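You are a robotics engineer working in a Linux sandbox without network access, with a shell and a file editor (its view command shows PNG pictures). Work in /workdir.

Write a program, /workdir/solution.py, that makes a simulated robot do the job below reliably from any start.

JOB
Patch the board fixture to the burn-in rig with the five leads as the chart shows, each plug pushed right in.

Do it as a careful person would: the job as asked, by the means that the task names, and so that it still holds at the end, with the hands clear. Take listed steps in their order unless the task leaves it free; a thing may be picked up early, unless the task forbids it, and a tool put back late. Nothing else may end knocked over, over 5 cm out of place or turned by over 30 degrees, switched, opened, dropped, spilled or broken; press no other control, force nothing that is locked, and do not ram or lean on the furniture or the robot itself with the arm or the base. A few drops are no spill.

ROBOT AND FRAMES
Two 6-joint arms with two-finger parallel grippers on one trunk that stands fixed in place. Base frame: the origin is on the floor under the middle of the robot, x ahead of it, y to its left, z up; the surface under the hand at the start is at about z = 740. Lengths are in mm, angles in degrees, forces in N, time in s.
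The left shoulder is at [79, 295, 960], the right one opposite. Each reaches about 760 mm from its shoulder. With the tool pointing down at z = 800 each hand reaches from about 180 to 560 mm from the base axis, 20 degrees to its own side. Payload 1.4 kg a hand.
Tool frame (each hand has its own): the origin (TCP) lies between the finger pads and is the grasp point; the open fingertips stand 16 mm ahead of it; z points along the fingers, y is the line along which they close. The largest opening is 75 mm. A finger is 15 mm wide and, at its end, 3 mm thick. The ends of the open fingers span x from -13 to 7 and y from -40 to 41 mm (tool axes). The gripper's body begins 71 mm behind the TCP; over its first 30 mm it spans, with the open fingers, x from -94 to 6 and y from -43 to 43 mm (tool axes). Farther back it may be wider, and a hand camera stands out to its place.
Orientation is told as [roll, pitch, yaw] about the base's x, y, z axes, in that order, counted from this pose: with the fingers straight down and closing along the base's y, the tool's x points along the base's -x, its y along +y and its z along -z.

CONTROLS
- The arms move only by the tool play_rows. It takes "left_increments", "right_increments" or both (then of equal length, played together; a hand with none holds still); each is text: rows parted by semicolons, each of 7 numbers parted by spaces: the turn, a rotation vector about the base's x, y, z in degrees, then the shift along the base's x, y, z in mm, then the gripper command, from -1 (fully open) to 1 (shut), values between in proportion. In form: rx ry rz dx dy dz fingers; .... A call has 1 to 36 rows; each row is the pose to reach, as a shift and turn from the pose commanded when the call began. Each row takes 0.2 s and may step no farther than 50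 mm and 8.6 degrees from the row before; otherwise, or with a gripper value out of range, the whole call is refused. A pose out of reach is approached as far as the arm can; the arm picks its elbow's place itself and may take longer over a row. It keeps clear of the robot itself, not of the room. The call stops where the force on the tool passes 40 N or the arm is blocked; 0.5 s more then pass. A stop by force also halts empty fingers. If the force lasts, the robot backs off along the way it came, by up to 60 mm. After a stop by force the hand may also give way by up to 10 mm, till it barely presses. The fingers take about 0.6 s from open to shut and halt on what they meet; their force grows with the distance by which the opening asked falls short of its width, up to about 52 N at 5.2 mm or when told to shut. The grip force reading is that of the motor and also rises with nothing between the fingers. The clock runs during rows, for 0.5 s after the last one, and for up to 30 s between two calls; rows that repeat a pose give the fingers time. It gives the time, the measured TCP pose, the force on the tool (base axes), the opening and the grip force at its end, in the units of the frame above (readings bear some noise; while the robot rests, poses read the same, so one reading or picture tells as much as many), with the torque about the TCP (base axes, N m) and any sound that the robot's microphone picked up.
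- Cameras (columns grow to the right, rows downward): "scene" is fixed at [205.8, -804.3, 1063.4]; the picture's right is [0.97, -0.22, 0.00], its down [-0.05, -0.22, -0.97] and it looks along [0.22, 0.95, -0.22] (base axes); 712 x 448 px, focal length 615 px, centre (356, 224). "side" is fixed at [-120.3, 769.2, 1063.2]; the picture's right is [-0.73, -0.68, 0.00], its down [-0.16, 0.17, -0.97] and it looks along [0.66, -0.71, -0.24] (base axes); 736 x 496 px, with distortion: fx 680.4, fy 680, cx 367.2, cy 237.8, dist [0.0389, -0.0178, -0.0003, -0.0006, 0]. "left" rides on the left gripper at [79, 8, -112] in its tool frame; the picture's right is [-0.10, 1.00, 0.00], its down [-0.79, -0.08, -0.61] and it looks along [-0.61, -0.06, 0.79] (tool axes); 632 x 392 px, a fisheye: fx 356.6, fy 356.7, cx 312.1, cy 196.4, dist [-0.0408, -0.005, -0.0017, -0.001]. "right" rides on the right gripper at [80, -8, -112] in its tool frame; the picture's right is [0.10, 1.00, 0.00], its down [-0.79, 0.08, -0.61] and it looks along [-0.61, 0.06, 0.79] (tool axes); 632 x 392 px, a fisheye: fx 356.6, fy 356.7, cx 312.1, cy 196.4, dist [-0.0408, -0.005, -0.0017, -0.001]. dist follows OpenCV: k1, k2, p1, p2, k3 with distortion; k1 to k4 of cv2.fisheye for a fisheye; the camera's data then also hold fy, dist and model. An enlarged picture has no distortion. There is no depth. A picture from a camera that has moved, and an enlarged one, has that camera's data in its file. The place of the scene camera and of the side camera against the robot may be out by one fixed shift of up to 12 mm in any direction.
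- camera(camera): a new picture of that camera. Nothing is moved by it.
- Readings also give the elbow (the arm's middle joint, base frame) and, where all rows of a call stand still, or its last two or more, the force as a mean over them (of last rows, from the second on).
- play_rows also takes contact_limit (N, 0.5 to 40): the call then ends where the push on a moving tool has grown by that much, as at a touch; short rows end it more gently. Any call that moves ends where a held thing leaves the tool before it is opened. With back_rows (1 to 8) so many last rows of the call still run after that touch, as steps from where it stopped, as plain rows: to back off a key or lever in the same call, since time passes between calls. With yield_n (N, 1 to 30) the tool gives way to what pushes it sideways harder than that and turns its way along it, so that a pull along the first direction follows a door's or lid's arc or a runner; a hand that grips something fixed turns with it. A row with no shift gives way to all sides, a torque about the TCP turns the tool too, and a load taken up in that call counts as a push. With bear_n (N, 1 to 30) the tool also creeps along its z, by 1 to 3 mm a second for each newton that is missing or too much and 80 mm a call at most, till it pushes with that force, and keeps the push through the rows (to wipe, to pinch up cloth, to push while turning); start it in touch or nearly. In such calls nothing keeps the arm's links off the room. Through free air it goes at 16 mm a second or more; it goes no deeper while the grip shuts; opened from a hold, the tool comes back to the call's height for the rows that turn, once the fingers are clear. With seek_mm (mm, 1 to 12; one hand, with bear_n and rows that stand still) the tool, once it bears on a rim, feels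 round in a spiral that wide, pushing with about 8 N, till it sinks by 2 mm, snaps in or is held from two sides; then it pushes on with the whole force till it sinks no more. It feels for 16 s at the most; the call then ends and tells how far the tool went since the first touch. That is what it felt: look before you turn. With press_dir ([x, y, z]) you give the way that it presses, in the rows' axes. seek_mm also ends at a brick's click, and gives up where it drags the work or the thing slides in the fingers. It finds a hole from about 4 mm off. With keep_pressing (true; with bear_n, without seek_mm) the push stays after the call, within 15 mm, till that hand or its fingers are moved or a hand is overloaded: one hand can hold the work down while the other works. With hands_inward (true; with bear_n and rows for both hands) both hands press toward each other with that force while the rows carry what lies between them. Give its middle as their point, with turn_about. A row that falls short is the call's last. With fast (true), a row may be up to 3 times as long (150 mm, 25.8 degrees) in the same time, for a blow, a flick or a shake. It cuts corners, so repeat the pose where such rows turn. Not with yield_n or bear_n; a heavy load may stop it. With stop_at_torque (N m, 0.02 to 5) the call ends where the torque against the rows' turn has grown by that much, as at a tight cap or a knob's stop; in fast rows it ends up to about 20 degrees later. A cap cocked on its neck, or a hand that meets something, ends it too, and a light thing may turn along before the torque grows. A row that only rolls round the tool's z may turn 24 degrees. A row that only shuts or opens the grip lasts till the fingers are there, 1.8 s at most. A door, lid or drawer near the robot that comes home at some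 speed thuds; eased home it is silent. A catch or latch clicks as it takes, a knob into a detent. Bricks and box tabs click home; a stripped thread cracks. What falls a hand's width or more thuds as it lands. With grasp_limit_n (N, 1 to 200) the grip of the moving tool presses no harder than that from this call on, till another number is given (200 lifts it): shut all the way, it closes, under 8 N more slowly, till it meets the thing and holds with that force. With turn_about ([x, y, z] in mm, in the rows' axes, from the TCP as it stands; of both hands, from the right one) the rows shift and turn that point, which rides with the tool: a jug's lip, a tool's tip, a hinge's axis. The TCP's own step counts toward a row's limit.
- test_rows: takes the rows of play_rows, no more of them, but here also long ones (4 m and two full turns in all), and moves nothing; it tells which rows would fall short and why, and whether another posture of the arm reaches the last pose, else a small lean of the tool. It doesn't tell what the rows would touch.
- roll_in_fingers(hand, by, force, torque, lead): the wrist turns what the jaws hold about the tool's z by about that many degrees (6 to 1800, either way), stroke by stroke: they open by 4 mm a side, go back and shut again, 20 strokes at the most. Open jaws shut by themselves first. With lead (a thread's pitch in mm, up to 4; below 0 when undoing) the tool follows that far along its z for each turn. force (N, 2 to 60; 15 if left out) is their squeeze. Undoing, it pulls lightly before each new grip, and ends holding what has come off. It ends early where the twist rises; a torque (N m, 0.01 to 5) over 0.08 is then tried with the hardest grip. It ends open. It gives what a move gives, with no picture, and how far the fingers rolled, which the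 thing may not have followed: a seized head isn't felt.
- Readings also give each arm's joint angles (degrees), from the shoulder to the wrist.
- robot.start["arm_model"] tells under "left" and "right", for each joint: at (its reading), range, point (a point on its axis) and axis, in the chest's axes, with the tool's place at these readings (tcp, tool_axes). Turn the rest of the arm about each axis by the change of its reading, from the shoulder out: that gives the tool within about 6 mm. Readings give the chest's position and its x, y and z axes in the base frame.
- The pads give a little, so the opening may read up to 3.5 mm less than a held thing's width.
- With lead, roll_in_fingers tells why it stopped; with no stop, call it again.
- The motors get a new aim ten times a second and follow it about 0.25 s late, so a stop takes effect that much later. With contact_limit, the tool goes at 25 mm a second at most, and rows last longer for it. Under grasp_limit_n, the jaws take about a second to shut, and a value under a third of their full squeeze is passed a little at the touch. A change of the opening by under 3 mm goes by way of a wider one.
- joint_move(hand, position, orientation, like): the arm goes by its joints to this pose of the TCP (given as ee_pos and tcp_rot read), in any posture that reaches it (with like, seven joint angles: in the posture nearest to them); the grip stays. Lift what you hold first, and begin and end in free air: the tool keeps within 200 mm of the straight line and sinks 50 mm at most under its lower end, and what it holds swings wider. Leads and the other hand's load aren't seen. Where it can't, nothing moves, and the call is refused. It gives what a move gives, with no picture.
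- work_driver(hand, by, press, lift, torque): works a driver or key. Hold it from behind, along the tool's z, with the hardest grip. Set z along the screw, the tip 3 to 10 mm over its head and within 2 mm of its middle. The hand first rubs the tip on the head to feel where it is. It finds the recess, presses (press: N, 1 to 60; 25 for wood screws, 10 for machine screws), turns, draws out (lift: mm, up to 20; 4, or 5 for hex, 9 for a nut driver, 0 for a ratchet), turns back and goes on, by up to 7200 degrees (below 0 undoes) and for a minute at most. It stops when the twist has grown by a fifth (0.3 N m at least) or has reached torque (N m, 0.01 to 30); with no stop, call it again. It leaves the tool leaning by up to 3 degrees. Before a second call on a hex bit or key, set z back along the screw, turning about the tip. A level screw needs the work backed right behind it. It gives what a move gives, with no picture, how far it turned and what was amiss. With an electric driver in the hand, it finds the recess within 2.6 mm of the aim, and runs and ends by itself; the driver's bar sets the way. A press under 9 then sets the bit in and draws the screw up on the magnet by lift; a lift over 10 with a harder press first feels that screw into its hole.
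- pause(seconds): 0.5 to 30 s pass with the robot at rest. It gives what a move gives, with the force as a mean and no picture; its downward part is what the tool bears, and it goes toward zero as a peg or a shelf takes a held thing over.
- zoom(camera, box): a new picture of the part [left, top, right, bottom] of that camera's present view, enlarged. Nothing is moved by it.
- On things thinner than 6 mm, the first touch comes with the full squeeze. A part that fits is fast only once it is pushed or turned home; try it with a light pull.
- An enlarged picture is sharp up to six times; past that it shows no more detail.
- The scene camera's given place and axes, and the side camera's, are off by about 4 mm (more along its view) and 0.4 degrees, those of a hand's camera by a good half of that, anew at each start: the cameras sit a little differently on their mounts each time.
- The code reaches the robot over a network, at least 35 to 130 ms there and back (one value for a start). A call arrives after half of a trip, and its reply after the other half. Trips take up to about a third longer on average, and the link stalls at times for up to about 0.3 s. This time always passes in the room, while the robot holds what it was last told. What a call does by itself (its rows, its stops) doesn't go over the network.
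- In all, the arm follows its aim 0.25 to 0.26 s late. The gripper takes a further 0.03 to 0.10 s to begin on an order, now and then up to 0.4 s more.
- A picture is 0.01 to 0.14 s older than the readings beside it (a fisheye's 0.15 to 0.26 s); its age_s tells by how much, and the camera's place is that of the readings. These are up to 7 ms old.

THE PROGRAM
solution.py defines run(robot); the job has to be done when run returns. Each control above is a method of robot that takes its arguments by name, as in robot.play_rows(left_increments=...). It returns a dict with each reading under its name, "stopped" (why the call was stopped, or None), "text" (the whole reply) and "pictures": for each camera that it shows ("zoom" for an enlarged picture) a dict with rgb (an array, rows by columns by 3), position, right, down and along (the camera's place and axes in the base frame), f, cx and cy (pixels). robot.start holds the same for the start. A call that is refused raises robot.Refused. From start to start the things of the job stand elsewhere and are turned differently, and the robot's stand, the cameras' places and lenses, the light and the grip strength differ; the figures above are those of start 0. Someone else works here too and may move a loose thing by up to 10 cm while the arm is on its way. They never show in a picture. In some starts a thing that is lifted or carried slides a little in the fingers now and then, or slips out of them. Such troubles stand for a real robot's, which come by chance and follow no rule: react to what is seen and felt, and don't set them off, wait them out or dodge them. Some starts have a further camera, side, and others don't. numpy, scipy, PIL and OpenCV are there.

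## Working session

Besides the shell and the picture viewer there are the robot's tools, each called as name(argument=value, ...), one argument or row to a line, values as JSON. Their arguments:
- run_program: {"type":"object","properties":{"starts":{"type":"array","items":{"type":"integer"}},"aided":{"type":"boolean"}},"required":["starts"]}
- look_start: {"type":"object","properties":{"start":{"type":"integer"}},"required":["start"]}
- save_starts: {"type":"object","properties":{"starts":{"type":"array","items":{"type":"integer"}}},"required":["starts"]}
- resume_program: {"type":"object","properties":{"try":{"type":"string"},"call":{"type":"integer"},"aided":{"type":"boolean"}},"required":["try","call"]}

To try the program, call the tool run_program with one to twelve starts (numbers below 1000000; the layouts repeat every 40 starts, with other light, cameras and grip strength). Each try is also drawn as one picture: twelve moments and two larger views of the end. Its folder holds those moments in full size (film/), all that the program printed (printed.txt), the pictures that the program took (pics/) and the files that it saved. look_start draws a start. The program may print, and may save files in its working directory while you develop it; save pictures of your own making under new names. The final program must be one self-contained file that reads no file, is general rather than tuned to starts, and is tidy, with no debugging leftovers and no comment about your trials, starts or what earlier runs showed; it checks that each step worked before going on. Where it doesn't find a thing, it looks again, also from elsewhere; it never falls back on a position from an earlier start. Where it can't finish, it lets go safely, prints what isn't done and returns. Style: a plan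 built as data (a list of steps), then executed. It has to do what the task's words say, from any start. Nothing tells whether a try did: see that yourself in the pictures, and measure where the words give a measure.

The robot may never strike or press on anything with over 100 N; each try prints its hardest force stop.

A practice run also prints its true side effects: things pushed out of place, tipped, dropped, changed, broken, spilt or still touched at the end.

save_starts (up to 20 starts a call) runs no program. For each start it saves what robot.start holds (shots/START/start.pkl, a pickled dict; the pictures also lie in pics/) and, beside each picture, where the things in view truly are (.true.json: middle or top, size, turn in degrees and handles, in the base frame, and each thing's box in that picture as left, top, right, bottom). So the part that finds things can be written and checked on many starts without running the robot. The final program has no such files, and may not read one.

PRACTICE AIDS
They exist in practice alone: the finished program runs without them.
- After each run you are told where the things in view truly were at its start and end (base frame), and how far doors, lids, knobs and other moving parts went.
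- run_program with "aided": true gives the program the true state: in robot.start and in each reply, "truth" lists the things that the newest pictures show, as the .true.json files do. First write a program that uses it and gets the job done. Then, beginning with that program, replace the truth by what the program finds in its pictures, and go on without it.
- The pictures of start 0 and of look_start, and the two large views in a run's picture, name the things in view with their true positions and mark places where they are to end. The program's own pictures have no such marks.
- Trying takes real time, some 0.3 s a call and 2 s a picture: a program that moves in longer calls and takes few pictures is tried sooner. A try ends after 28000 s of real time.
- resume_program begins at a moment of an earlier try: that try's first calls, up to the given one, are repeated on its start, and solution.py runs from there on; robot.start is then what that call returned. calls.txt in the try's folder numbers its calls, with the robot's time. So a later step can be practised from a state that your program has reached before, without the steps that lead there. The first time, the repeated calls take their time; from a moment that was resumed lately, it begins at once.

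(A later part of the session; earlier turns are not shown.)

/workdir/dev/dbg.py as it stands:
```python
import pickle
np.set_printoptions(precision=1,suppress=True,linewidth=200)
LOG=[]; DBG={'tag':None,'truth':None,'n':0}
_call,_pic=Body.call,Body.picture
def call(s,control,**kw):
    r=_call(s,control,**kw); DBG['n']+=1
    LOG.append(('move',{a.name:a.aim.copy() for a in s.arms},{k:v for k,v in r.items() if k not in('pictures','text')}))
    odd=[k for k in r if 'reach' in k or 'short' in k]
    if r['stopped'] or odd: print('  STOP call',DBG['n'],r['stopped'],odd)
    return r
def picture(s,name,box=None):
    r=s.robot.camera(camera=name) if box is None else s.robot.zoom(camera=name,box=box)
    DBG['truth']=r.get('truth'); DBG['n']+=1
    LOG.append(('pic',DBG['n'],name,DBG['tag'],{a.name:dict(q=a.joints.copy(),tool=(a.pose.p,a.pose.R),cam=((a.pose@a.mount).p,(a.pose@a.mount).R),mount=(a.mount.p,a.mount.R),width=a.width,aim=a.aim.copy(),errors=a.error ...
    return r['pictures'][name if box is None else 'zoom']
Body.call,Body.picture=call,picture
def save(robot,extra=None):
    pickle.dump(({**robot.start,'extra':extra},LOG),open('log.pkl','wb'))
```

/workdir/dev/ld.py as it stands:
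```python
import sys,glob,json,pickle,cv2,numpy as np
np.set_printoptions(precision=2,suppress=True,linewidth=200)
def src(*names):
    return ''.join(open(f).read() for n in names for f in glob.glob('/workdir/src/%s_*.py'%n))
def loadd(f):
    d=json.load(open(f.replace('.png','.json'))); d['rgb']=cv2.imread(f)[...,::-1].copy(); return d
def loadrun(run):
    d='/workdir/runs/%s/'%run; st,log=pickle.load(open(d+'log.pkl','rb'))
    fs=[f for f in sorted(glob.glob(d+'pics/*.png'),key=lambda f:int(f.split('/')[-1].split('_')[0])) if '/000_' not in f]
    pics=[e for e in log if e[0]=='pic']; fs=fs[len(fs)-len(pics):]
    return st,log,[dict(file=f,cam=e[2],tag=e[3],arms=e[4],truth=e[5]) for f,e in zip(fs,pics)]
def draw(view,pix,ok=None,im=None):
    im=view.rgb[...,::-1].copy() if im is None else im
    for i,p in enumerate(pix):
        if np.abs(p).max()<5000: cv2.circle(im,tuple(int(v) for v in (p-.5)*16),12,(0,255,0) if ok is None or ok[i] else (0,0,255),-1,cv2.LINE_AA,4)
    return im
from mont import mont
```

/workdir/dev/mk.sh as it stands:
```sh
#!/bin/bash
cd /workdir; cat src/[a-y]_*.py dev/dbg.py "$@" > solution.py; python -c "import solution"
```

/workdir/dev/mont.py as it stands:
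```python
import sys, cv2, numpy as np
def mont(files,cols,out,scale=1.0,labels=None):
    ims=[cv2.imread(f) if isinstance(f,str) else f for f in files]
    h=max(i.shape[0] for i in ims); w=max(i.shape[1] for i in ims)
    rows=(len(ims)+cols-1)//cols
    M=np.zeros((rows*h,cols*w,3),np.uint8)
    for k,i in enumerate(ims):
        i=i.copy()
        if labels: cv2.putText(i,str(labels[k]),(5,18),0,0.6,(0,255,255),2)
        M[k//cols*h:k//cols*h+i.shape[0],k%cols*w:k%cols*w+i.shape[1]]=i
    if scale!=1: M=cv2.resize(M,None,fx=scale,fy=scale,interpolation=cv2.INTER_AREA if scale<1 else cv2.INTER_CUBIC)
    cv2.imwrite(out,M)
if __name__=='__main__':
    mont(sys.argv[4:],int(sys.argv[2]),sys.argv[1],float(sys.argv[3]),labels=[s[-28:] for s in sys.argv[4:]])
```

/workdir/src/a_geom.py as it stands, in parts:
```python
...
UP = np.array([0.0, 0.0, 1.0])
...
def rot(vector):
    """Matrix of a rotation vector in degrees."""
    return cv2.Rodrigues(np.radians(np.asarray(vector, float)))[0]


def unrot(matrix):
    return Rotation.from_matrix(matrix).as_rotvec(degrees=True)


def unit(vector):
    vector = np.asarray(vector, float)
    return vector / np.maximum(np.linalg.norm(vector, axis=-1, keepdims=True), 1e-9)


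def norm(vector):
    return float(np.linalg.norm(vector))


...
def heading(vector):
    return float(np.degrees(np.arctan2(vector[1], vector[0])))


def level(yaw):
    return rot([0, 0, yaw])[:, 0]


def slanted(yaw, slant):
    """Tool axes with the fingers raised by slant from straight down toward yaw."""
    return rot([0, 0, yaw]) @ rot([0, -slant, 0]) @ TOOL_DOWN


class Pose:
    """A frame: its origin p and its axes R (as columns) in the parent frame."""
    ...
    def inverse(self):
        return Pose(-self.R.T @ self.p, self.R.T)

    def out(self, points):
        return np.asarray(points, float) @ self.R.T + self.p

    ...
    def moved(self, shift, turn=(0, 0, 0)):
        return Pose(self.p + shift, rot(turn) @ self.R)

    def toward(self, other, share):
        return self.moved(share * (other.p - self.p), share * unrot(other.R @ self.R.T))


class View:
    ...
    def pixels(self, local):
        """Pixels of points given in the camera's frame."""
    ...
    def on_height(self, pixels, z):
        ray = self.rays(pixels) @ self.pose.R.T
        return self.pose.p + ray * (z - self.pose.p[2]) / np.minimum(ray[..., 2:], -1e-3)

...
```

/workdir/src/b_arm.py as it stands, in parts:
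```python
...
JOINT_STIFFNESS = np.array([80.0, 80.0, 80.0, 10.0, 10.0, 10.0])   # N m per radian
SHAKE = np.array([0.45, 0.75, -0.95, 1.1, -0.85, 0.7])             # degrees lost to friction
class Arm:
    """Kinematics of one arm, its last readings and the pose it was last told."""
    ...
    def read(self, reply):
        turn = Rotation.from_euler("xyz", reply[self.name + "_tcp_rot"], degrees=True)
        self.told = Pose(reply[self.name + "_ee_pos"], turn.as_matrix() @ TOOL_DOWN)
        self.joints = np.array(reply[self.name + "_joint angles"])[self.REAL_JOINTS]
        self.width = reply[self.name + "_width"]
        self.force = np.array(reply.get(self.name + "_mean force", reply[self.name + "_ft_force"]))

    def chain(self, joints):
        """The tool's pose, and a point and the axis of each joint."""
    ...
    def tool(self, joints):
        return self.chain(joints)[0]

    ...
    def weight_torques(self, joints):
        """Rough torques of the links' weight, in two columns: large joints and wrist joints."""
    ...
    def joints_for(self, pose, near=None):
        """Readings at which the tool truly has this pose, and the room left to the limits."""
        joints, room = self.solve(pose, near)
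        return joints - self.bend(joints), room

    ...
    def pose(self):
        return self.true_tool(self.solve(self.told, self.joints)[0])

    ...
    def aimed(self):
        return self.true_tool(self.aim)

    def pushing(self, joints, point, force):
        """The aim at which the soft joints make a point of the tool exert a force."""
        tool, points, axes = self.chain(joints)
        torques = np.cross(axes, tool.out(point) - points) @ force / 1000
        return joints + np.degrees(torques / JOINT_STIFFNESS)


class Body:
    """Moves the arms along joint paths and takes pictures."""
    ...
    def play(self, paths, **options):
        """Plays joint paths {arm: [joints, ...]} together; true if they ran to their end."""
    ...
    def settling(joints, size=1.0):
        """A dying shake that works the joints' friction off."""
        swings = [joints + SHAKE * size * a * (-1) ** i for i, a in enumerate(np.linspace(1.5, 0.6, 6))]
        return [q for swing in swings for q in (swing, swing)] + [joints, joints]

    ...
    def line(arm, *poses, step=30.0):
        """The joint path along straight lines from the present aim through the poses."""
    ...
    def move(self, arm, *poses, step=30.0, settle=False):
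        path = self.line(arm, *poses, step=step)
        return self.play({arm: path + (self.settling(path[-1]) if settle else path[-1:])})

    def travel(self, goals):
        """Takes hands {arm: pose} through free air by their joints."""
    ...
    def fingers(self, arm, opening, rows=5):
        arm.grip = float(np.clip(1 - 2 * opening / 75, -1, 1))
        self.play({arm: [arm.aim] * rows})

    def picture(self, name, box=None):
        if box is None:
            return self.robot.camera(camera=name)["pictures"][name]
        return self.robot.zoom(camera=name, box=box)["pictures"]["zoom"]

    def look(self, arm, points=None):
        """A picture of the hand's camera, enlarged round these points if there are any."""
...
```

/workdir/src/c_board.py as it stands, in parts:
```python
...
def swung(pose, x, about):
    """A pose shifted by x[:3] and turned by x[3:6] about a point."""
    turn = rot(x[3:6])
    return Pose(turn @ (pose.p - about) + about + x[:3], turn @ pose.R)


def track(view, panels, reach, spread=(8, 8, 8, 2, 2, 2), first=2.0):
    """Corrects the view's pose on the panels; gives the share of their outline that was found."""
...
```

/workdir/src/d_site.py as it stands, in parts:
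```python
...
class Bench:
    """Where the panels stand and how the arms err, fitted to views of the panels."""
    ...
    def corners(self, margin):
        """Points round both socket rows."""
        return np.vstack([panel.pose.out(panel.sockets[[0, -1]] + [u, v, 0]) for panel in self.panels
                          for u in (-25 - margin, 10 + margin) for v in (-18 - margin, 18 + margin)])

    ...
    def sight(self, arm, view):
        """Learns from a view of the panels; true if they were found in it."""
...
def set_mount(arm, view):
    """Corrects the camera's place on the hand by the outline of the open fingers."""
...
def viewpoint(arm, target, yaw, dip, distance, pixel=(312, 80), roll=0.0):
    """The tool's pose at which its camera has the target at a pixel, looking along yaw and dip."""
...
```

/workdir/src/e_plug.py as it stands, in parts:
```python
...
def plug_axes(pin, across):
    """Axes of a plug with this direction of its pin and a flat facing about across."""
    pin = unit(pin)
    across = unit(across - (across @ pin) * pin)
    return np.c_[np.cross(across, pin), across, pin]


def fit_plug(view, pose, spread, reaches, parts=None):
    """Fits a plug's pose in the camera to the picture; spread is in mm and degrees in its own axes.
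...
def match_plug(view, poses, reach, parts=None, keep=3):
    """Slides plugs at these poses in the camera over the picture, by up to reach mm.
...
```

View /workdir/dev/m1.png

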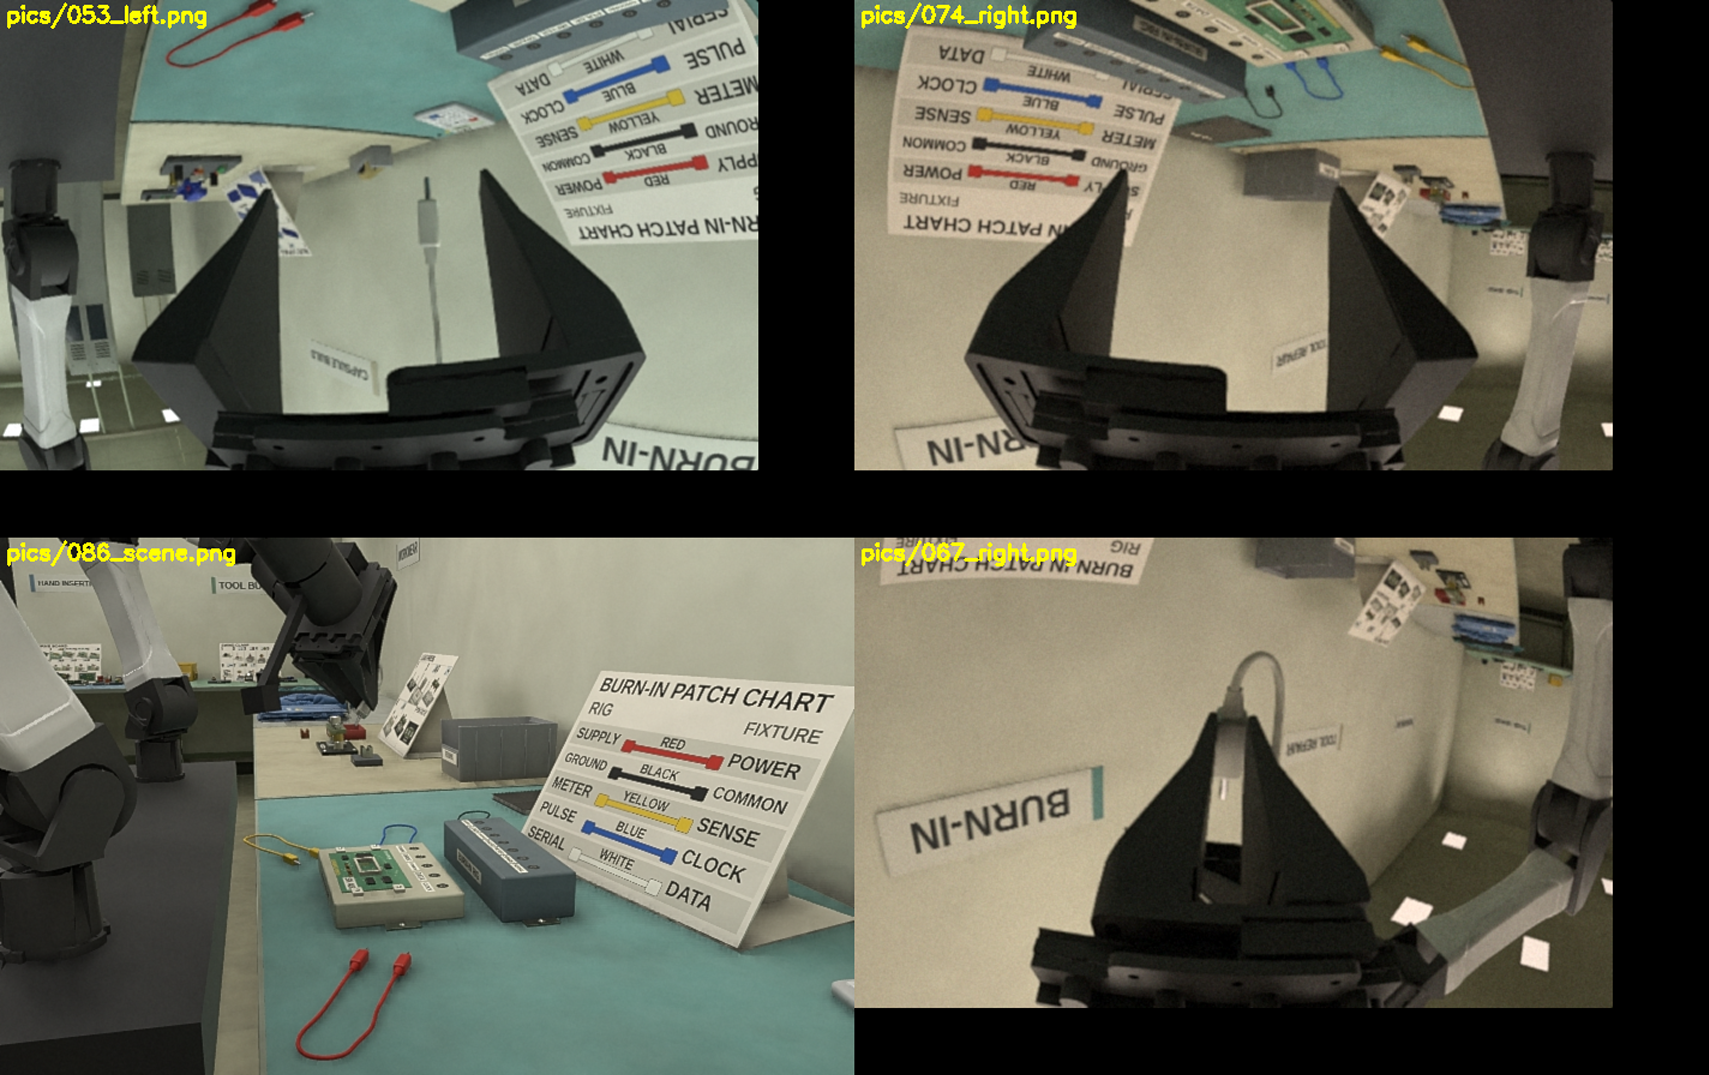

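```bash
cd /workdir; cat > dev/j1.py <<'E'
SLANT=55.0
def outward(arm,p): return heading(p-arm.points[0])
def park(arm): return Pose([230,arm.side*370,1030],slanted(0,30))
VIEWS=[(25,48,380,(312,80),0),(0,50,330,(312,80),0),(0,58,310,(312,80),-65),(10,56,310,(312,80),55),(-25,50,320,(312,80),-20),(45,48,320,(200,80),0),(15,38,320,(420,85),0)]
def survey(b,bench):
    b.travel({a:park(a) for a in b.arms})
    for a in b.arms: set_mount(a,b.look(a)); a.grip=1
    for a in b.arms:
        for yaw,dip,dist,px,roll in VIEWS:
            known=bench.fixture.pose is not None
            pts=bench.corners(10 if sum(s[0] is a for s in bench.sightings)>1 else 30) if known else np.array([[x,y,785.] for x in(380,620) for y in(-240,270)])
            C=pts.mean(0)
            T=viewpoint(a,C,outward(a,C)+a.side*yaw,dip,dist,(312+a.side*(px[0]-312),px[1]),a.side*roll)
            if a.joints_for(T)[1]<3: continue
            b.travel({a:T}); DBG['tag']='survey'; ok=bench.sight(a,b.look(a,pts))
            if not ok: print('nosight',a.name,yaw)
        b.travel({a:park(a)})
    print('fix',bench.fixture.pose.p,heading(bench.fixture.pose.R[:,0]),'gap',(bench.fixture.pose.inverse()@bench.rig.pose).p)
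def tplugs(c): return [np.array(t['centre']) for t in DBG['truth'] if t['name']==c+' plug']
def tnear(c,p):
    L=[t for t in DBG['truth'] if t['name']==c+' plug']
    if not L: return None
    t=min(L,key=lambda t:norm(t['centre']-p)); return t['centre'],t['tilt']
GRIP=np.array([-0.5,0,14.8])
def sink(b,a,G,step=3,size=.9):
    path=b.line(a,G,step=step); return b.play({a:[q+SHAKE*(-1)**i*size for i,q in enumerate(path) for _ in (0,1)]+b.settling(path[-1],0.7)})
def box(P,r): return P+np.array([[x,y,z] for x in(-r,r) for y in(-r,r) for z in (-r/3,r/3)])
def best_fit(v,poses,reach,spread,parts=None):
    fits=[fit_plug(v,g,spread,(1.5,1,.7,.5,.3),parts) for _,g in match_plug(v,poses,reach,parts)]
    return max(fits,key=lambda f:f[1])
def pick(b,a,c,T0,which=0):
    P=[np.array(t['centre']) for t in T0 if t['name']==c+' plug']; L=[np.array(t['centre']) for t in T0 if t['name']==c+' lead'][0]
    d=np.cross(UP,P[0]-P[1]); d*=np.sign(d@(P[0]-L)); d=unit(d*[1,1,0]); p=sorted(P,key=lambda p:p[0])[which]
    def grasp(p,d): R=slanted(heading(-d),SLANT-90); return Pose(p-R@GRIP,R)
    a.grip=1-2*30/75
    b.travel({a:grasp(p,d).moved([0,0,120])}); DBG['tag']=('hover',c)
    for h,reach in ((50,20),(17,6)):
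        b.move(a,grasp(p,d).moved([0,0,h]),settle=True); v=b.look(a,box(p,22+reach))
        g,sh=best_fit(v,[v.pose.inverse()@Pose(p,plug_axes(level(heading(d)+t),UP)) for t in range(-9,10,3)],reach,[5,5,5,1,3,1])
        H=v.pose@g; p=v.on_height(v.pixels(g.p),746); d=unit(H.R[:,2]*[1,1,0]); print('hover',H.p,p,heading(d),'%.2f'%sh,tnear(c,p))
    G=grasp(p,d); sink(b,a,G.moved([0,0,-5])); print('touch',a.pose.p-G.p,a.force)
    v=b.look(a,box(p,25)); g,sh=best_fit(v,[v.pose.inverse()@Pose(p,plug_axes(d,UP))],4,[5,5,5,1,3,1]); print('low',(a.mount@g).p,(v.pose@g).p,'%.2f'%sh)
    b.fingers(a,0); print('width',a.width,a.pose.p-G.p)
    DBG['tag']=('held',c); v=b.look(a,box(p,25)); g,sh=best_fit(v,[g],4,[5,5,5,1,3,1]); H=a.mount@g; print('held',H.p,np.degrees(np.arctan2(H.R[0,2],H.R[2,2])),'%.2f'%sh); a.held=g
    b.move(a,G.moved([0,0,120]))
def measure(b,a,panel,k,c,reach=3):
    S=panel.pose.out(panel.sockets[k]); H=a.pose@a.mount@a.held; side=a.pose.R[:,1]
    v=b.look(a,[H.out([0,0,-30]),S-UP*8,S+side*45,S-side*45]); own=v.pose; sh,fit=track(v,[panel],reach,(4,4,4,.5,.5,.5))
    g,ps=fit_plug(v,a.held,[2,2,2,1.5,1.5,2],(1.5,1,.5,.3))
    H=v.pose@a.held; tip=H.out([0,0,26])-S; f=rot([0,0,heading(a.pose.R[:,2])]); G=a.mount@g
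    print('   tip',np.round(tip@f,2).tolist(),'own',((own@a.held).out([0,0,26])-S)@f,'tilt',(np.degrees(H.R[:,2])@f)[:2],'sh %.2f %.2f'%(sh,ps),'inhand',G.p,'%.1f'%np.degrees(np.arctan2(G.R[0,2],G.R[2,2])),'F',a.force@f,tnear(c,S))
    return tip,H.R[:,2]
def upright(a,yaw):
    R=slanted(yaw,SLANT); H=a.mount@a.held; pin=R@H.R[:,2]
    return rot(np.degrees(np.cross(pin,-UP)))@R,H.out([0,0,26])
E
cat > dev/x1.py <<'E'
def run(robot):
    b=Body(robot); bench=Bench(b); L,R=b.arms
    try:
        T0=robot.start['truth']; survey(b,bench)
        a,c,panel,k,yaw=L,'blue',bench.fixture,3,-20
        pick(b,a,c,T0)
        S=panel.pose.out(panel.sockets[k]); R,tip=upright(a,yaw); G=Pose(S-R@tip,R); DBG['tag']=('insert',c,panel.count,k)
        b.travel({a:G.moved([0,60,130])}); b.move(a,G.moved([0,0,60])); b.move(a,G.moved([0,0,10]),settle=True)
        for h in (4,4,4):
            t,pin=measure(b,a,panel,k,c,6); b.move(a,swung(a.aimed,np.r_[UP*h-t,np.degrees(np.cross(pin,-UP))],a.aimed.out(tip)),settle=True)
        t,pin=measure(b,a,panel,k,c); G=a.aimed.moved(-t); b.picture('scene',[200,150,480,330]); b.picture('side')
        print('call',DBG['n'])
        sink(b,a,G.moved([0,0,-5]),1.5)
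        for F in (0,2,4,6,8,10,12,14):
            t,pin=measure(b,a,panel,k,c)
            if t[2]<-13.3 and F>6: break
            q=a.pushing(a.joints_for(G.moved([0,0,min(t[2],0)-2]),a.aim)[0],tip,-UP*F); print('F',F)
            if not b.play({a:[q]*4}): break
        t,pin=measure(b,a,panel,k,c)
        b.play({a:[a.joints_for(a.pose,a.aim)[0]]*3}); measure(b,a,panel,k,c)
        b.fingers(a,26); b.move(a,a.pose.moved(-a.pose.R[:,2]*40)); DBG['tag']='after'; b.look(a,[S+UP*50,S-UP*10]); print(tnear(c,S),S)
        b.picture('scene')
    finally: save(robot,[(p.pose.p,p.pose.R) for p in bench.panels])
E
dev/mk.sh dev/j1.py dev/x1.py
```

```text
(no output)
```

run_program(
  starts=[0],
  aided=true,
)

```text
start 0: the program ran to its end; ended at 132 s after 77 calls; force stops 0; side effects: none; picture: runs/015_start0/film.png
truly, at the start (base frame, mm): red lead middle [262.0, -232.0, 743.0]; red plug middle [327.0, -152.0, 746.0], turned -66.0 degrees; red plug middle [288.0, -132.0, 746.0], turned -58.0 degrees; black lead middle [560.0, 399.0, 743.0]; black plug middle [537.0, 298.0, 746.0], turned -119.0 degrees; black plug middle [497.0, 317.0, 746.0], turned -109.0 degrees; yellow lead middle [214.0, 323.0, 743.0]; yellow plug middle [278.0, 242.0, 746.0], turned -52.0 degrees; yellow plug middle [238.0, 222.0, 746.0], turned -113.0 degrees; blue lead middle [415.0, 331.0, 743.0]; blue plug middle [410.0, 228.0, 746.0], turned -99.0 degrees; blue plug middle [367.0, 239.0, 746.0], turned -132.0 degrees; white lead middle [466.0, -233.0, 743.0]; white plug middle [530.0, -151.0, 746.0], turned -85.0 degrees; white plug middle [491.0, -132.0, 746.0], turned -81.0 degrees
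truly, at the end (base frame, mm): red lead middle [262.0, -232.0, 743.0]; red plug middle [327.0, -152.0, 746.0], turned -66.0 degrees; red plug middle [288.0, -132.0, 746.0], turned -58.0 degrees; black lead middle [560.0, 399.0, 743.0]; black plug middle [537.0, 298.0, 746.0], turned -119.0 degrees; black plug middle [497.0, 317.0, 746.0], turned -109.0 degrees; yellow lead middle [214.0, 323.0, 743.0]; yellow plug middle [278.0, 242.0, 746.0], turned -52.0 degrees; yellow plug middle [238.0, 222.0, 746.0], turned -113.0 degrees; blue lead middle [471.0, 171.0, 836.0]; blue plug middle [427.0, 202.0, 752.0], turned -75.0 degrees; blue plug middle [403.0, 110.0, 789.0], turned 158.0 degrees; white lead middle [466.0, -233.0, 743.0]; white plug middle [530.0, -151.0, 746.0], turned -85.0 degrees; white plug middle [491.0, -132.0, 746.0], turned -81.0 degrees; patch chart middle [714.0, 32.0, 873.0], turned -77.0 degrees
1.2 -2.5] [-0.1 -0.3  1.2]
low [-3.  -0.  18.8] [360.8 248.7 738.6] 0.75
width 10.9 [-0.4 -1.  -2.5]
held [-3.3 -0.6 19.4] 53.54447650827542 0.52
   tip [1.46, 2.11, 7.28] own [-2.4  0.8  8.3] tilt [-0.2 -0. ] sh 0.77 0.75 inhand [-3.1 -0.1 19. ] 54.8 F [ 0.1  0.4 -0.9] ([405.0, 112.0, 805.0], 2)
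   tip [-1.11, -1.34, 2.94] own [-5.4 -2.8  4.2] tilt [-0.5  0.2] sh 0.75 0.70 inhand [-2.7  0.  18.4] 55.9 F [-0.5  1.  -0.7] ([401.0, 110.0, 801.0], 2)
   tip [1.1, 0.85, 4.79] own [-2.3 -0.9  5.5] tilt [ 0.3 -0. ] sh 0.78 0.53 inhand [-2.3 -0.2 17.2] 53.9 F [-0.5  0.7  1. ] ([404.0, 111.0, 803.0], 1)
   tip [0.13, -1.05, 3.21] own [-3.6 -1.7  4.1] tilt [-0.2 -0. ] sh 0.76 0.66 inhand [-3.2 -0.1 19.2] 54.2 F [ 1.8 -0.9 -1.1] ([402.0, 110.0, 801.0], 2)
call 53
   tip [1.14, -0.1, -1.28] own [-2.8 -1.  -0.4] tilt [ 0.3 -0.2] sh 0.73 0.67 inhand [-2.5 -0.  18.3] 55.3 F [-0.2  0.3  0. ] ([403.0, 110.0, 797.0], 1)
F 0
   tip [0.96, -0.09, -1.24] own [-2.7 -1.1 -0.3] tilt [ 0.3 -0.2] sh 0.74 0.80 inhand [-2.2  0.  17.8] 56.5 F [-0.1  0.2 -0.5] ([403.0, 110.0, 797.0], 1)
F 2
   tip [0.75, -0.11, -1.34] own [-3.2 -1.3 -1.3] tilt [ 0.2 -0.2] sh 0.77 0.77 inhand [-2.5 -0.  18.3] 55.7 F [ 0.5 -0.1  0.4] ([403.0, 111.0, 797.0], 1)
F 4
   tip [0.46, -0.1, -1.38] own [-3.9 -1.1 -1.9] tilt [ 0.2 -0.2] sh 0.75 0.80 inhand [-2.6 -0.  18.4] 55.4 F [ 1.1 -0.6  2.2] ([403.0, 111.0, 797.0], 1)
F 6
   tip [0.73, -0.21, -1.57] own [-4.4 -2.2 -2.2] tilt [ 0.2 -0.2] sh 0.76 0.78 inhand [-2.7 -0.  18.6] 54.9 F [ 1.9 -0.6  2.5] ([403.0, 110.0, 797.0], 1)
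F 8
   tip [0.4, -0.29, -1.59] own [-5.1 -3.  -3. ] tilt [ 0.1 -0.2] sh 0.74 0.81 inhand [-2.9 -0.  18.8] 54.5 F [ 2.1 -0.7  4.2] ([403.0, 110.0, 796.0], 1)
F 10
   tip [-9.36, -2.47, -6.0] own [-6.7 -2.7 -4.5] tilt [-0.3 -0.4] sh 0.27 0.78 inhand [-3.1 -0.1 19.1] 53.8 F [ 3.6 -1.3  4.8] ([403.0, 110.0, 796.0], 1)
F 12
   tip [-10.65, -2.38, -10.07] own [ -7.   -3.6 -10. ] tilt [-1.1 -0.7] sh 0.23 0.65 inhand [-3.7 -0.1 19.7] 52.1 F [ 5.6 -1.6  4.7] ([403.0, 110.0, 792.0], 2)
F 14
  STOP call 70 stopped in row 4 (left hand): the arm was blocked; the commanded pose is now the measured one []
   tip [1.23, -0.99, -9.18] own [-2.9 -3.2 -8.8] tilt [-0.2 -0.5] sh 0.74 0.51 inhand [-1.4  0.1 17.4] 54.7 F [ 4.6 -1.7  7.8] ([403.0, 110.0, 789.0], 2)
   tip [1.21, -1.0, -9.16] own [-2.6 -3.4 -8.5] tilt [-0.2 -0.5] sh 0.75 0.53 inhand [-1.1  0.1 16.9] 54.8 F [ 1.2 -0.  -0.2] ([403.0, 110.0, 789.0], 2)
([403.0, 110.0, 789.0], 1) [407.8 117.9 771. ]
```

```bash
cd /workdir/runs/015_start0; head -8 printed.txt; ls pics | tail -42 | grep png | tr '\n' ' '; cd pics; python /workdir/dev/mont.py /workdir/dev/m1.png 3 0.9 $(ls *.png | tail -22 | awk 'NR==2||NR==3||NR==8||NR==9||NR==11||NR==19||NR==21||NR==22||NR==7')
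```

```text
fix [408.9  77.9 771. ] 1.6389844200923462 gap [101.8   0.   25.1]
hover [362.  249.1 739.1] [361.9 249.  746. ] -104.21074798721531 0.92 ([367.0, 239.0, 746.0], 90)
hover [361.2 249.4 738.5] [361.  249.7 746. ] -104.35259133904272 0.85 ([367.0, 239.0, 746.0], 90)
touch [-0.4 -1.2 -2.5] [-0.1 -0.3  1.2]
low [-3.  -0.  18.8] [360.8 248.7 738.6] 0.75
width 10.9 [-0.4 -1.  -2.5]
held [-3.3 -0.6 19.4] 53.54447650827542 0.52
   tip [1.46, 2.11, 7.28] own [-2.4  0.8  8.3] tilt [-0.2 -0. ] sh 0.77 0.75 inhand [-3.1 -0.1 19. ] 54.8 F [ 0.1  0.4 -0.9] ([405.0, 112.0, 805.0], 2)
045_zoom.png 048_zoom.png 050_zoom.png 057_zoom.png 059_zoom.png 062_zoom.png 064_zoom.png 065_zoom.png 066_side.png 069_zoom.png 071_zoom.png 073_zoom.png 075_zoom.png 077_zoom.png 080_zoom.png 082_zoom.png 084_zoom.png 086_zoom.png 088_zoom.png 092_zoom.png 093_scene.png 
```

View /workdir/dev/m1.png

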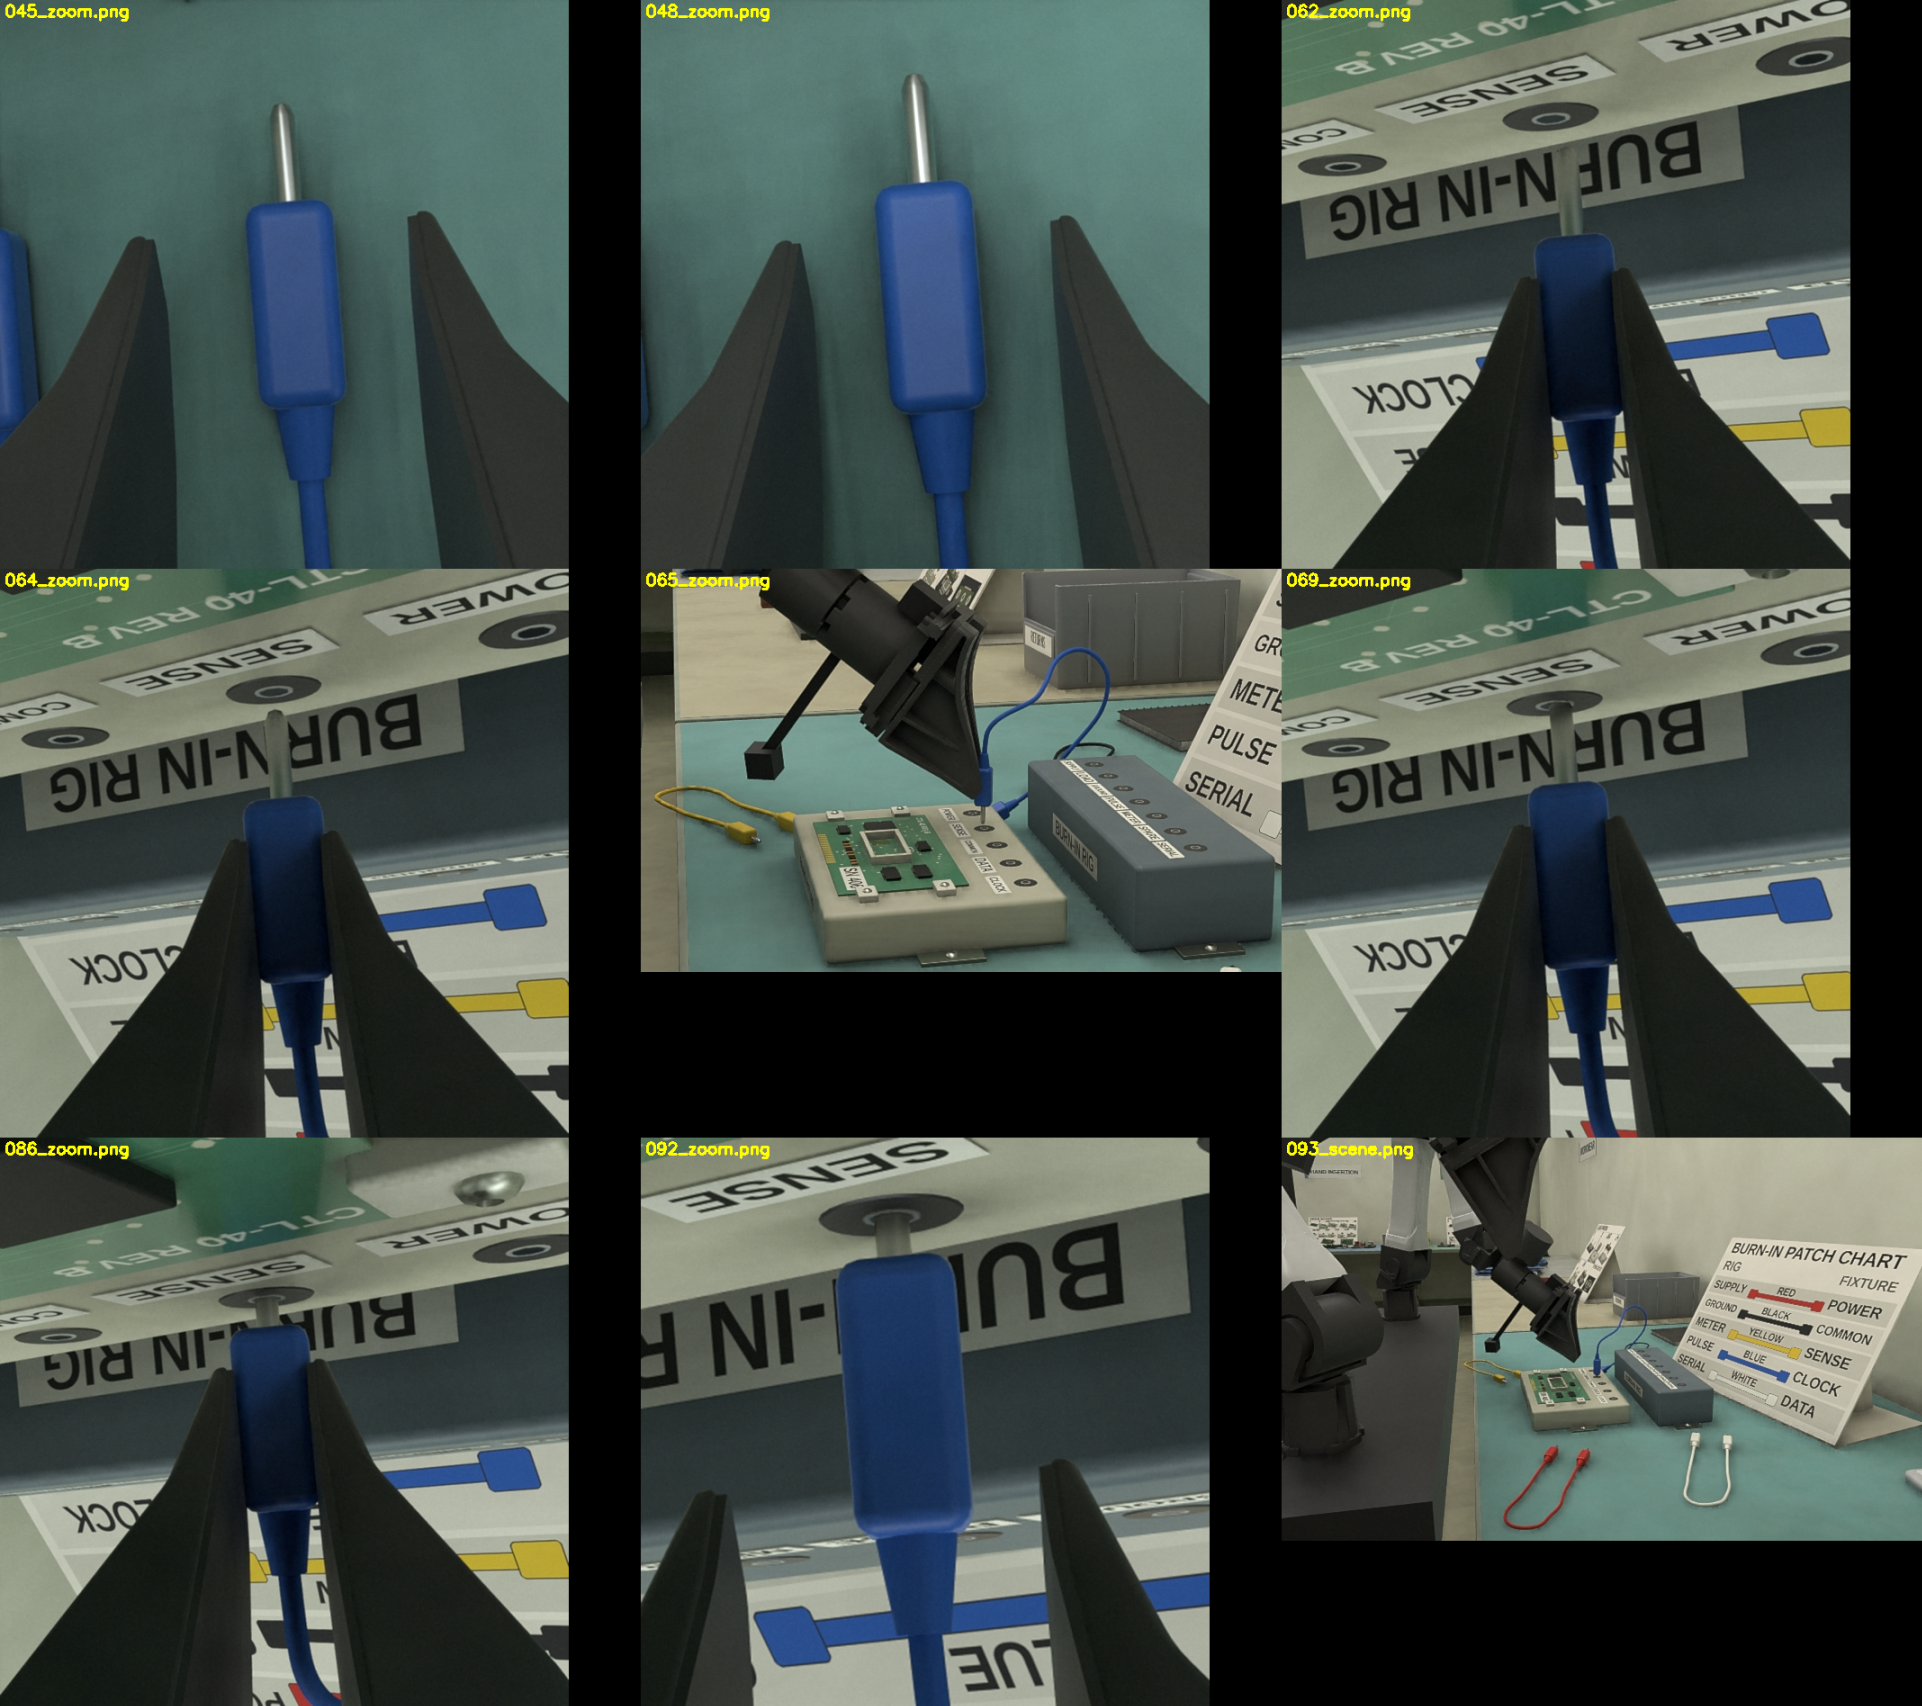

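```bash
cd /workdir/dev; cat > u4.py <<'E'
from ld import *
exec(src('a','b'))
st,log,pics=loadrun(sys.argv[1]); h=sys.argv[2]
a=Arm(st,h); n=0
for e in log:
    n+=1
    if e[0]!='move' or n<int(sys.argv[3]): continue
    r=e[2]; a.read(r); aim=e[1][h]; tool,pts,ax=a.chain(a.joints)
    F=a.force; T=np.array(r[h+'_wrist_torque'])
    tau=np.cross(ax,tool.p-pts)@F/1000+ax@T; dq=aim-a.joints; A=a.tool(aim)
    print(n,'dq',dq,'tau',-tau,'F',F,'T',T,'off',(A.p-tool.p).round(0),unrot(A.R@tool.R.T).round(0),r['clock'],r['stopped'])
E
python u4.py 015_start0 left 64; cat ../runs/015_start0/calls.txt | tail -30 | cut -c1-250
```

```text
64 dq [-0.14  2.15  1.6   8.2  -0.27 -0.2 ] tau [-0.1   2.01  2.23  1.28  0.02 -0.08] F [ 1.71 -1.32  4.16] T [-0.13 -0.16  0.  ] off [-38.  26. -41.] [ 7. 10. -0.] 122.2 None
66 dq [-0.14  2.6   2.03  9.96 -0.26 -0.3 ] tau [-0.22  2.48  3.05  1.67  0.04 -0.09] F [ 2.89 -2.45  4.77] T [-0.1  -0.19  0.03] off [-47.  32. -48.] [ 8. 12. -0.] 123.7 None
68 dq [-0.14  3.01  2.74 11.62 -0.36 -0.31] tau [-0.17  2.88  3.94  2.11  0.04 -0.14] F [ 4.74 -3.42  4.67] T [-0.17 -0.25  0.04] off [-59.  40. -56.] [10. 14. -0.] 125.2 None
70 dq [ 0.06  4.24  3.2  13.9  -0.45 -0.02] tau [-0.32  3.62  4.14  2.22  0.05 -0.07] F [ 3.7  -3.2   7.82] T [-0.01 -0.06  0.02] off [-74.  47. -68.] [12. 18. -0.] 127.2 stopped in row 4 (left hand): the arm was blocked; the commanded pose is now the measured one
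72 dq [-0.01  0.13  0.03 -0.16 -0.07 -0.02] tau [ 0.07  0.12  0.43  0.18 -0.02  0.01] F [ 1.12 -0.44 -0.22] T [ 0.   -0.02  0.  ] off [-0. -0. -0.] [-0.  0. -0.] 128.4 None
74 dq [-0.11  0.13  0.03 -0.26 -0.07 -0.12] tau [ 0.07  0.2   0.27  0.18 -0.05  0.04] F [0.43 0.   0.15] T [-0.01 -0.1  -0.01] off [ 0.  0. -0.] [ 0. -0. -0.] 130.3 None
75 dq [ 0.44 -1.64  0.26  0.93  0.83  0.13] tau [ 0.23 -0.17  0.32  0.12 -0.08  0.06] F [ 1.9 -0.2 -1.4] T [-0.01 -0.06 -0.05] off [-1.  0.  5.] [ 0. -1.  0.] 131.5 None
48 105.1 s play_rows
49 105.1 s zoom
50 108.8 s play_rows
51 108.8 s zoom
52 108.9 s zoom
53 109.0 s camera
54 114.8 s play_rows
55 114.8 s zoom
56 116.3 s play_rows
57 116.3 s zoom
58 117.8 s play_rows
59 117.8 s zoom
60 119.3 s play_rows
61 119.3 s zoom
62 120.8 s play_rows
63 120.8 s zoom
64 122.2 s play_rows
65 122.3 s zoom
66 123.7 s play_rows
67 123.8 s zoom
68 125.2 s play_rows
69 125.2 s zoom
70 127.2 s play_rows
71 127.2 s zoom
72 128.4 s play_rows
73 128.5 s zoom
74 130.3 s play_rows
75 131.5 s play_rows
76 131.6 s zoom
77 131.6 s camera
```

```bash
cd /workdir/dev; cat > u5.py <<'E'
from ld import *
exec(src('a','b'))
X=[];Y=[]
for run,h in (('015_start0','left'),('014_start0','right'),('014_start0','left')):
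  st,log,pics=loadrun(run); a=Arm(st,h)
  for e in log:
    if e[0]!='move': continue
    r=e[2]; a.read(r); aim=e[1][h]; tool,pts,ax=a.chain(a.joints)
    tau=-(np.cross(ax,tool.p-pts)@a.force/1000+ax@np.array(r[h+'_wrist_torque'])); dq=aim-a.joints
    if np.abs(dq).max()>3 and not r['stopped'] and np.abs(dq).max()<20:
        dw=(a.weight_torques(aim)-a.weight_torques(a.joints)).sum(1)
        print(run,h,dq,'res',tau-np.radians(dq)*JOINT_STIFFNESS,'-dw',-dw)
E
python u5.py
```

```text
015_start0 left [-0.04  1.    0.74  4.15  0.02 -0.08] res [-0.08 -0.39  0.1  -0.1   0.04 -0.03] -dw [-0.    0.09  0.23  0.08  0.01 -0.  ]
015_start0 left [-0.14  1.56  1.17  6.1  -0.18 -0.19] res [ 0.07 -0.85 -0.01 -0.16  0.07  0.03] -dw [-0.    0.14  0.36  0.13  0.01 -0.  ]
015_start0 left [-0.14  2.15  1.6   8.2  -0.27 -0.2 ] res [ 0.09 -0.99 -0.01 -0.15  0.06 -0.04] -dw [-0.    0.2   0.51  0.19  0.01 -0.  ]
015_start0 left [-0.14  2.6   2.03  9.96 -0.26 -0.3 ] res [-0.02 -1.15  0.21 -0.07  0.08 -0.04] -dw [-0.    0.26  0.63  0.24  0.01 -0.  ]
015_start0 left [-0.14  3.01  2.74 11.62 -0.36 -0.31] res [ 0.03 -1.33  0.12  0.08  0.11 -0.09] -dw [-0.    0.37  0.79  0.3   0.02 -0.  ]
014_start0 right [-0.08  2.14 -3.85  1.7   0.97 -0.8 ] res [ 0.2  -3.53  4.19 -1.4  -0.07 -0.04] -dw [-0.   -0.18  0.   -0.    0.01 -0.  ]
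014_start0 left [-0.11  4.08  1.46  2.51  0.13 -0.22] res [ 0.03 -0.81  0.19  0.24  0.1  -0.06] -dw [-0.   -0.01  0.46  0.14 -0.   -0.  ]
014_start0 left [-0.08 -1.21  0.71  2.11 -3.02 -2.04] res [-0.25  1.3  -1.61 -0.64  0.62  0.32] -dw [-0.    0.22  0.05  0.04 -0.02  0.  ]
014_start0 left [ 0.02 -1.21  0.81  2.01 -3.02 -2.04] res [-0.25  1.06 -2.18 -0.84  0.5   0.38] -dw [-0.    0.22  0.04  0.04 -0.02  0.  ]
014_start0 left [ 0.02 -1.21  0.81  2.01 -3.02 -2.04] res [-0.3   1.44 -1.61 -0.61  0.59  0.38] -dw [-0.    0.22  0.04  0.04 -0.02  0.  ]
014_start0 left [ 0.02 -1.21  0.81  2.01 -3.02 -2.14] res [-0.08  1.51 -1.23 -0.28  0.56  0.38] -dw [-0.    0.22  0.04  0.04 -0.02  0.  ]
014_start0 left [ 0.02 -1.21  0.81  2.01 -3.02 -2.14] res [-0.23  1.22 -1.88 -0.7   0.54  0.35] -dw [-0.    0.22  0.04  0.04 -0.02  0.  ]
014_start0 left [ 0.02 -1.21  0.81  2.01 -3.02 -2.14] res [-0.19  1.42 -1.63 -0.6   0.55  0.38] -dw [-0.    0.22  0.04  0.04 -0.02  0.  ]
014_start0 left [ 0.02 -1.21  0.81  1.61 -3.02 -2.14] res [-0.37  1.03 -2.08 -0.67  0.52  0.4 ] -dw [-0.    0.21  0.04  0.03 -0.02  0.  ]
014_start0 left [ 0.02 -1.41  0.81  0.91 -3.12 -2.14] res [-0.44  1.11 -2.36 -0.68  0.55  0.43] -dw [-0.    0.23  0.02  0.01 -0.02  0.  ]
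014_start0 left [ 0.02 -1.51  0.81  0.31 -3.22 -2.14] res [-0.5   0.99 -2.54 -0.55  0.6   0.3 ] -dw [-0.    0.22  0.   -0.   -0.02  0.  ]
014_start0 left [-0.08 -1.71  0.71 -0.89 -3.32 -2.14] res [-0.49  0.95 -2.86 -0.62  0.58  0.36] -dw [-0.    0.22 -0.03 -0.04 -0.02  0.  ]
014_start0 left [-0.18 -1.91  0.51 -1.49 -3.42 -2.14] res [-0.32  0.99 -2.69 -0.37  0.46  0.46] -dw [-0.    0.23 -0.05 -0.06 -0.02  0.  ]
014_start0 left [-0.28 -2.11  0.31 -1.99 -3.42 -2.14] res [-0.53  1.14 -2.75 -0.47  0.49  0.5 ] -dw [-0.    0.24 -0.07 -0.08 -0.02  0.  ]
014_start0 left [-0.28 -2.31  0.21 -2.39 -3.52 -2.14] res [-0.4   1.25 -2.7  -0.38  0.61  0.31] -dw [-0.    0.25 -0.09 -0.1  -0.02  0.  ]
014_start0 left [-0.38 -2.41  0.01 -2.89 -3.52 -2.14] res [-0.51  1.19 -2.69 -0.43  0.54  0.45] -dw [-0.    0.25 -0.11 -0.12 -0.02  0.  ]
014_start0 left [-0.48 -2.61 -0.19 -3.29 -3.52 -2.14] res [-0.49  1.18 -2.77 -0.48  0.53  0.41] -dw [-0.    0.26 -0.13 -0.14 -0.01  0.  ]
014_start0 left [-0.28 -2.21  0.11  2.01 -3.52 -2.14] res [ 0.11  2.79 -0.53 -0.44  0.68  0.37] -dw [-0.    0.34  0.01  0.   -0.02  0.  ]
014_start0 left [-0.28 -2.11  0.21  2.01 -3.52 -2.14] res [ 0.27  2.41 -0.98 -0.55  0.65  0.35] -dw [-0.    0.33  0.02  0.01 -0.02  0.  ]
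```

```bash
cd /workdir; cat >> dev/j1.py <<'E'
def press(b,a,G,tip,forces,size=.7):
    q=a.joints_for(G,a.aim)[0]
    path=[a.pushing(q,tip,-UP*F)+SHAKE*size*(-1)**i for i,F in enumerate(forces) for _ in (0,1)]
    return b.play({a:path+[a.pushing(q,tip,-UP*forces[-1])]*2})
def measure(b,a,panel,k,c,reach=3,say=''):
    S=panel.pose.out(panel.sockets[k]); H=a.pose@a.mount@a.held; side=a.pose.R[:,1]
    v=b.look(a,[H.out([0,0,-30]),S-UP*8,S+side*45,S-side*45]); own=v.pose
    for reach in (3,10):
        v.pose=own@a.slack; sh,fit=track(v,[panel],reach,(4,4,4,.5,.5,.5))
        if sh>.55: a.slack=own.inverse()@v.pose; break
    g,ps=fit_plug(v,a.held,[2,2,2,1.5,1.5,2],(1.5,1,.5,.3)); a.held=a.held.toward(g,.3)
    H=v.pose@a.held; tip=H.out([0,0,26])-S; f=rot([0,0,heading(a.pose.R[:,2])]); G=a.mount@g
    if say is not None: print('  ',say,'tip',np.round(tip@f,2).tolist(),'tilt',(np.degrees(H.R[:,2])@f)[:2],'sh %.2f %.2f'%(sh,ps),'in',G.p,'F',a.force@f,tnear(c,S))
    return tip,H.R[:,2]
E
cat > dev/x2.py <<'E'
def run(robot):
    b=Body(robot); bench=Bench(b); L,R=b.arms
    try:
        T0=robot.start['truth']; survey(b,bench)
        a,c,panel,k,yaw=L,'blue',bench.fixture,3,-20
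        pick(b,a,c,T0); a.slack=Pose([0,0,0],np.eye(3))
        S=panel.pose.out(panel.sockets[k]); R,tip=upright(a,yaw); G=Pose(S-R@tip,R); DBG['tag']=('insert',c,panel.count,k)
        b.travel({a:G.moved([0,60,130])}); b.move(a,G.moved([0,0,60])); b.move(a,G.moved([0,0,10]),settle=True)
        f=rot([0,0,yaw])
        for off in ((0,1.5),(0,-2.2),(0,3),(2,0),(-2,0),(3.5,0),(-3.5,0),(0,0)):
            print('OFF',off); want=f@[*off,0]
            for n in range(4):
                t,pin=measure(b,a,panel,k,c,say=None)
                if n and norm((t-want)[:2])<.7 and t[2]<4: break
                now=a.pose; b.move(a,swung(now,np.r_[want+UP*2.5-t,np.degrees(np.cross(pin,-UP))],now.out(tip)),settle=True)
            t,pin=measure(b,a,panel,k,c,say='hover%d'%n); G=a.pose.moved(want-t)
            press(b,a,G,tip,[0,0,0.5,1,1,1.5,1.5,2,2,2]); t,_=measure(b,a,panel,k,c,say='touch')
            press(b,a,a.pose,tip,[3,4,5,6,6,6]); t,_=measure(b,a,panel,k,c,say='6N')
            if off!=(0,0):
                if t[2]<-2: press(b,a,a.pose.moved([0,0,8]),tip,[0,-2,-4,-5,-5,-5])
                b.move(a,G.moved([0,0,8]),settle=True)
        for F in (7,8,9,10,11):
            press(b,a,a.pose,tip,[F]*6); t,_=measure(b,a,panel,k,c,say='%dN'%F)
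        for F in (3,0,-2,-4,-6):
            press(b,a,a.pose,tip,[F]*4); t,_=measure(b,a,panel,k,c,say='%dN'%F)
    finally: save(robot,[(p.pose.p,p.pose.R) for p in bench.panels])
E
sed -i "s/odd=\[k for k in r if 'reach' in k or 'short' in k\]/odd=[(k,r[k]) for k in r if 'reach' in k or 'short' in k or 'sound' in k or 'heard' in k]/" dev/dbg.py
dev/mk.sh dev/j1.py dev/x2.py
```

```text
(no output)
```

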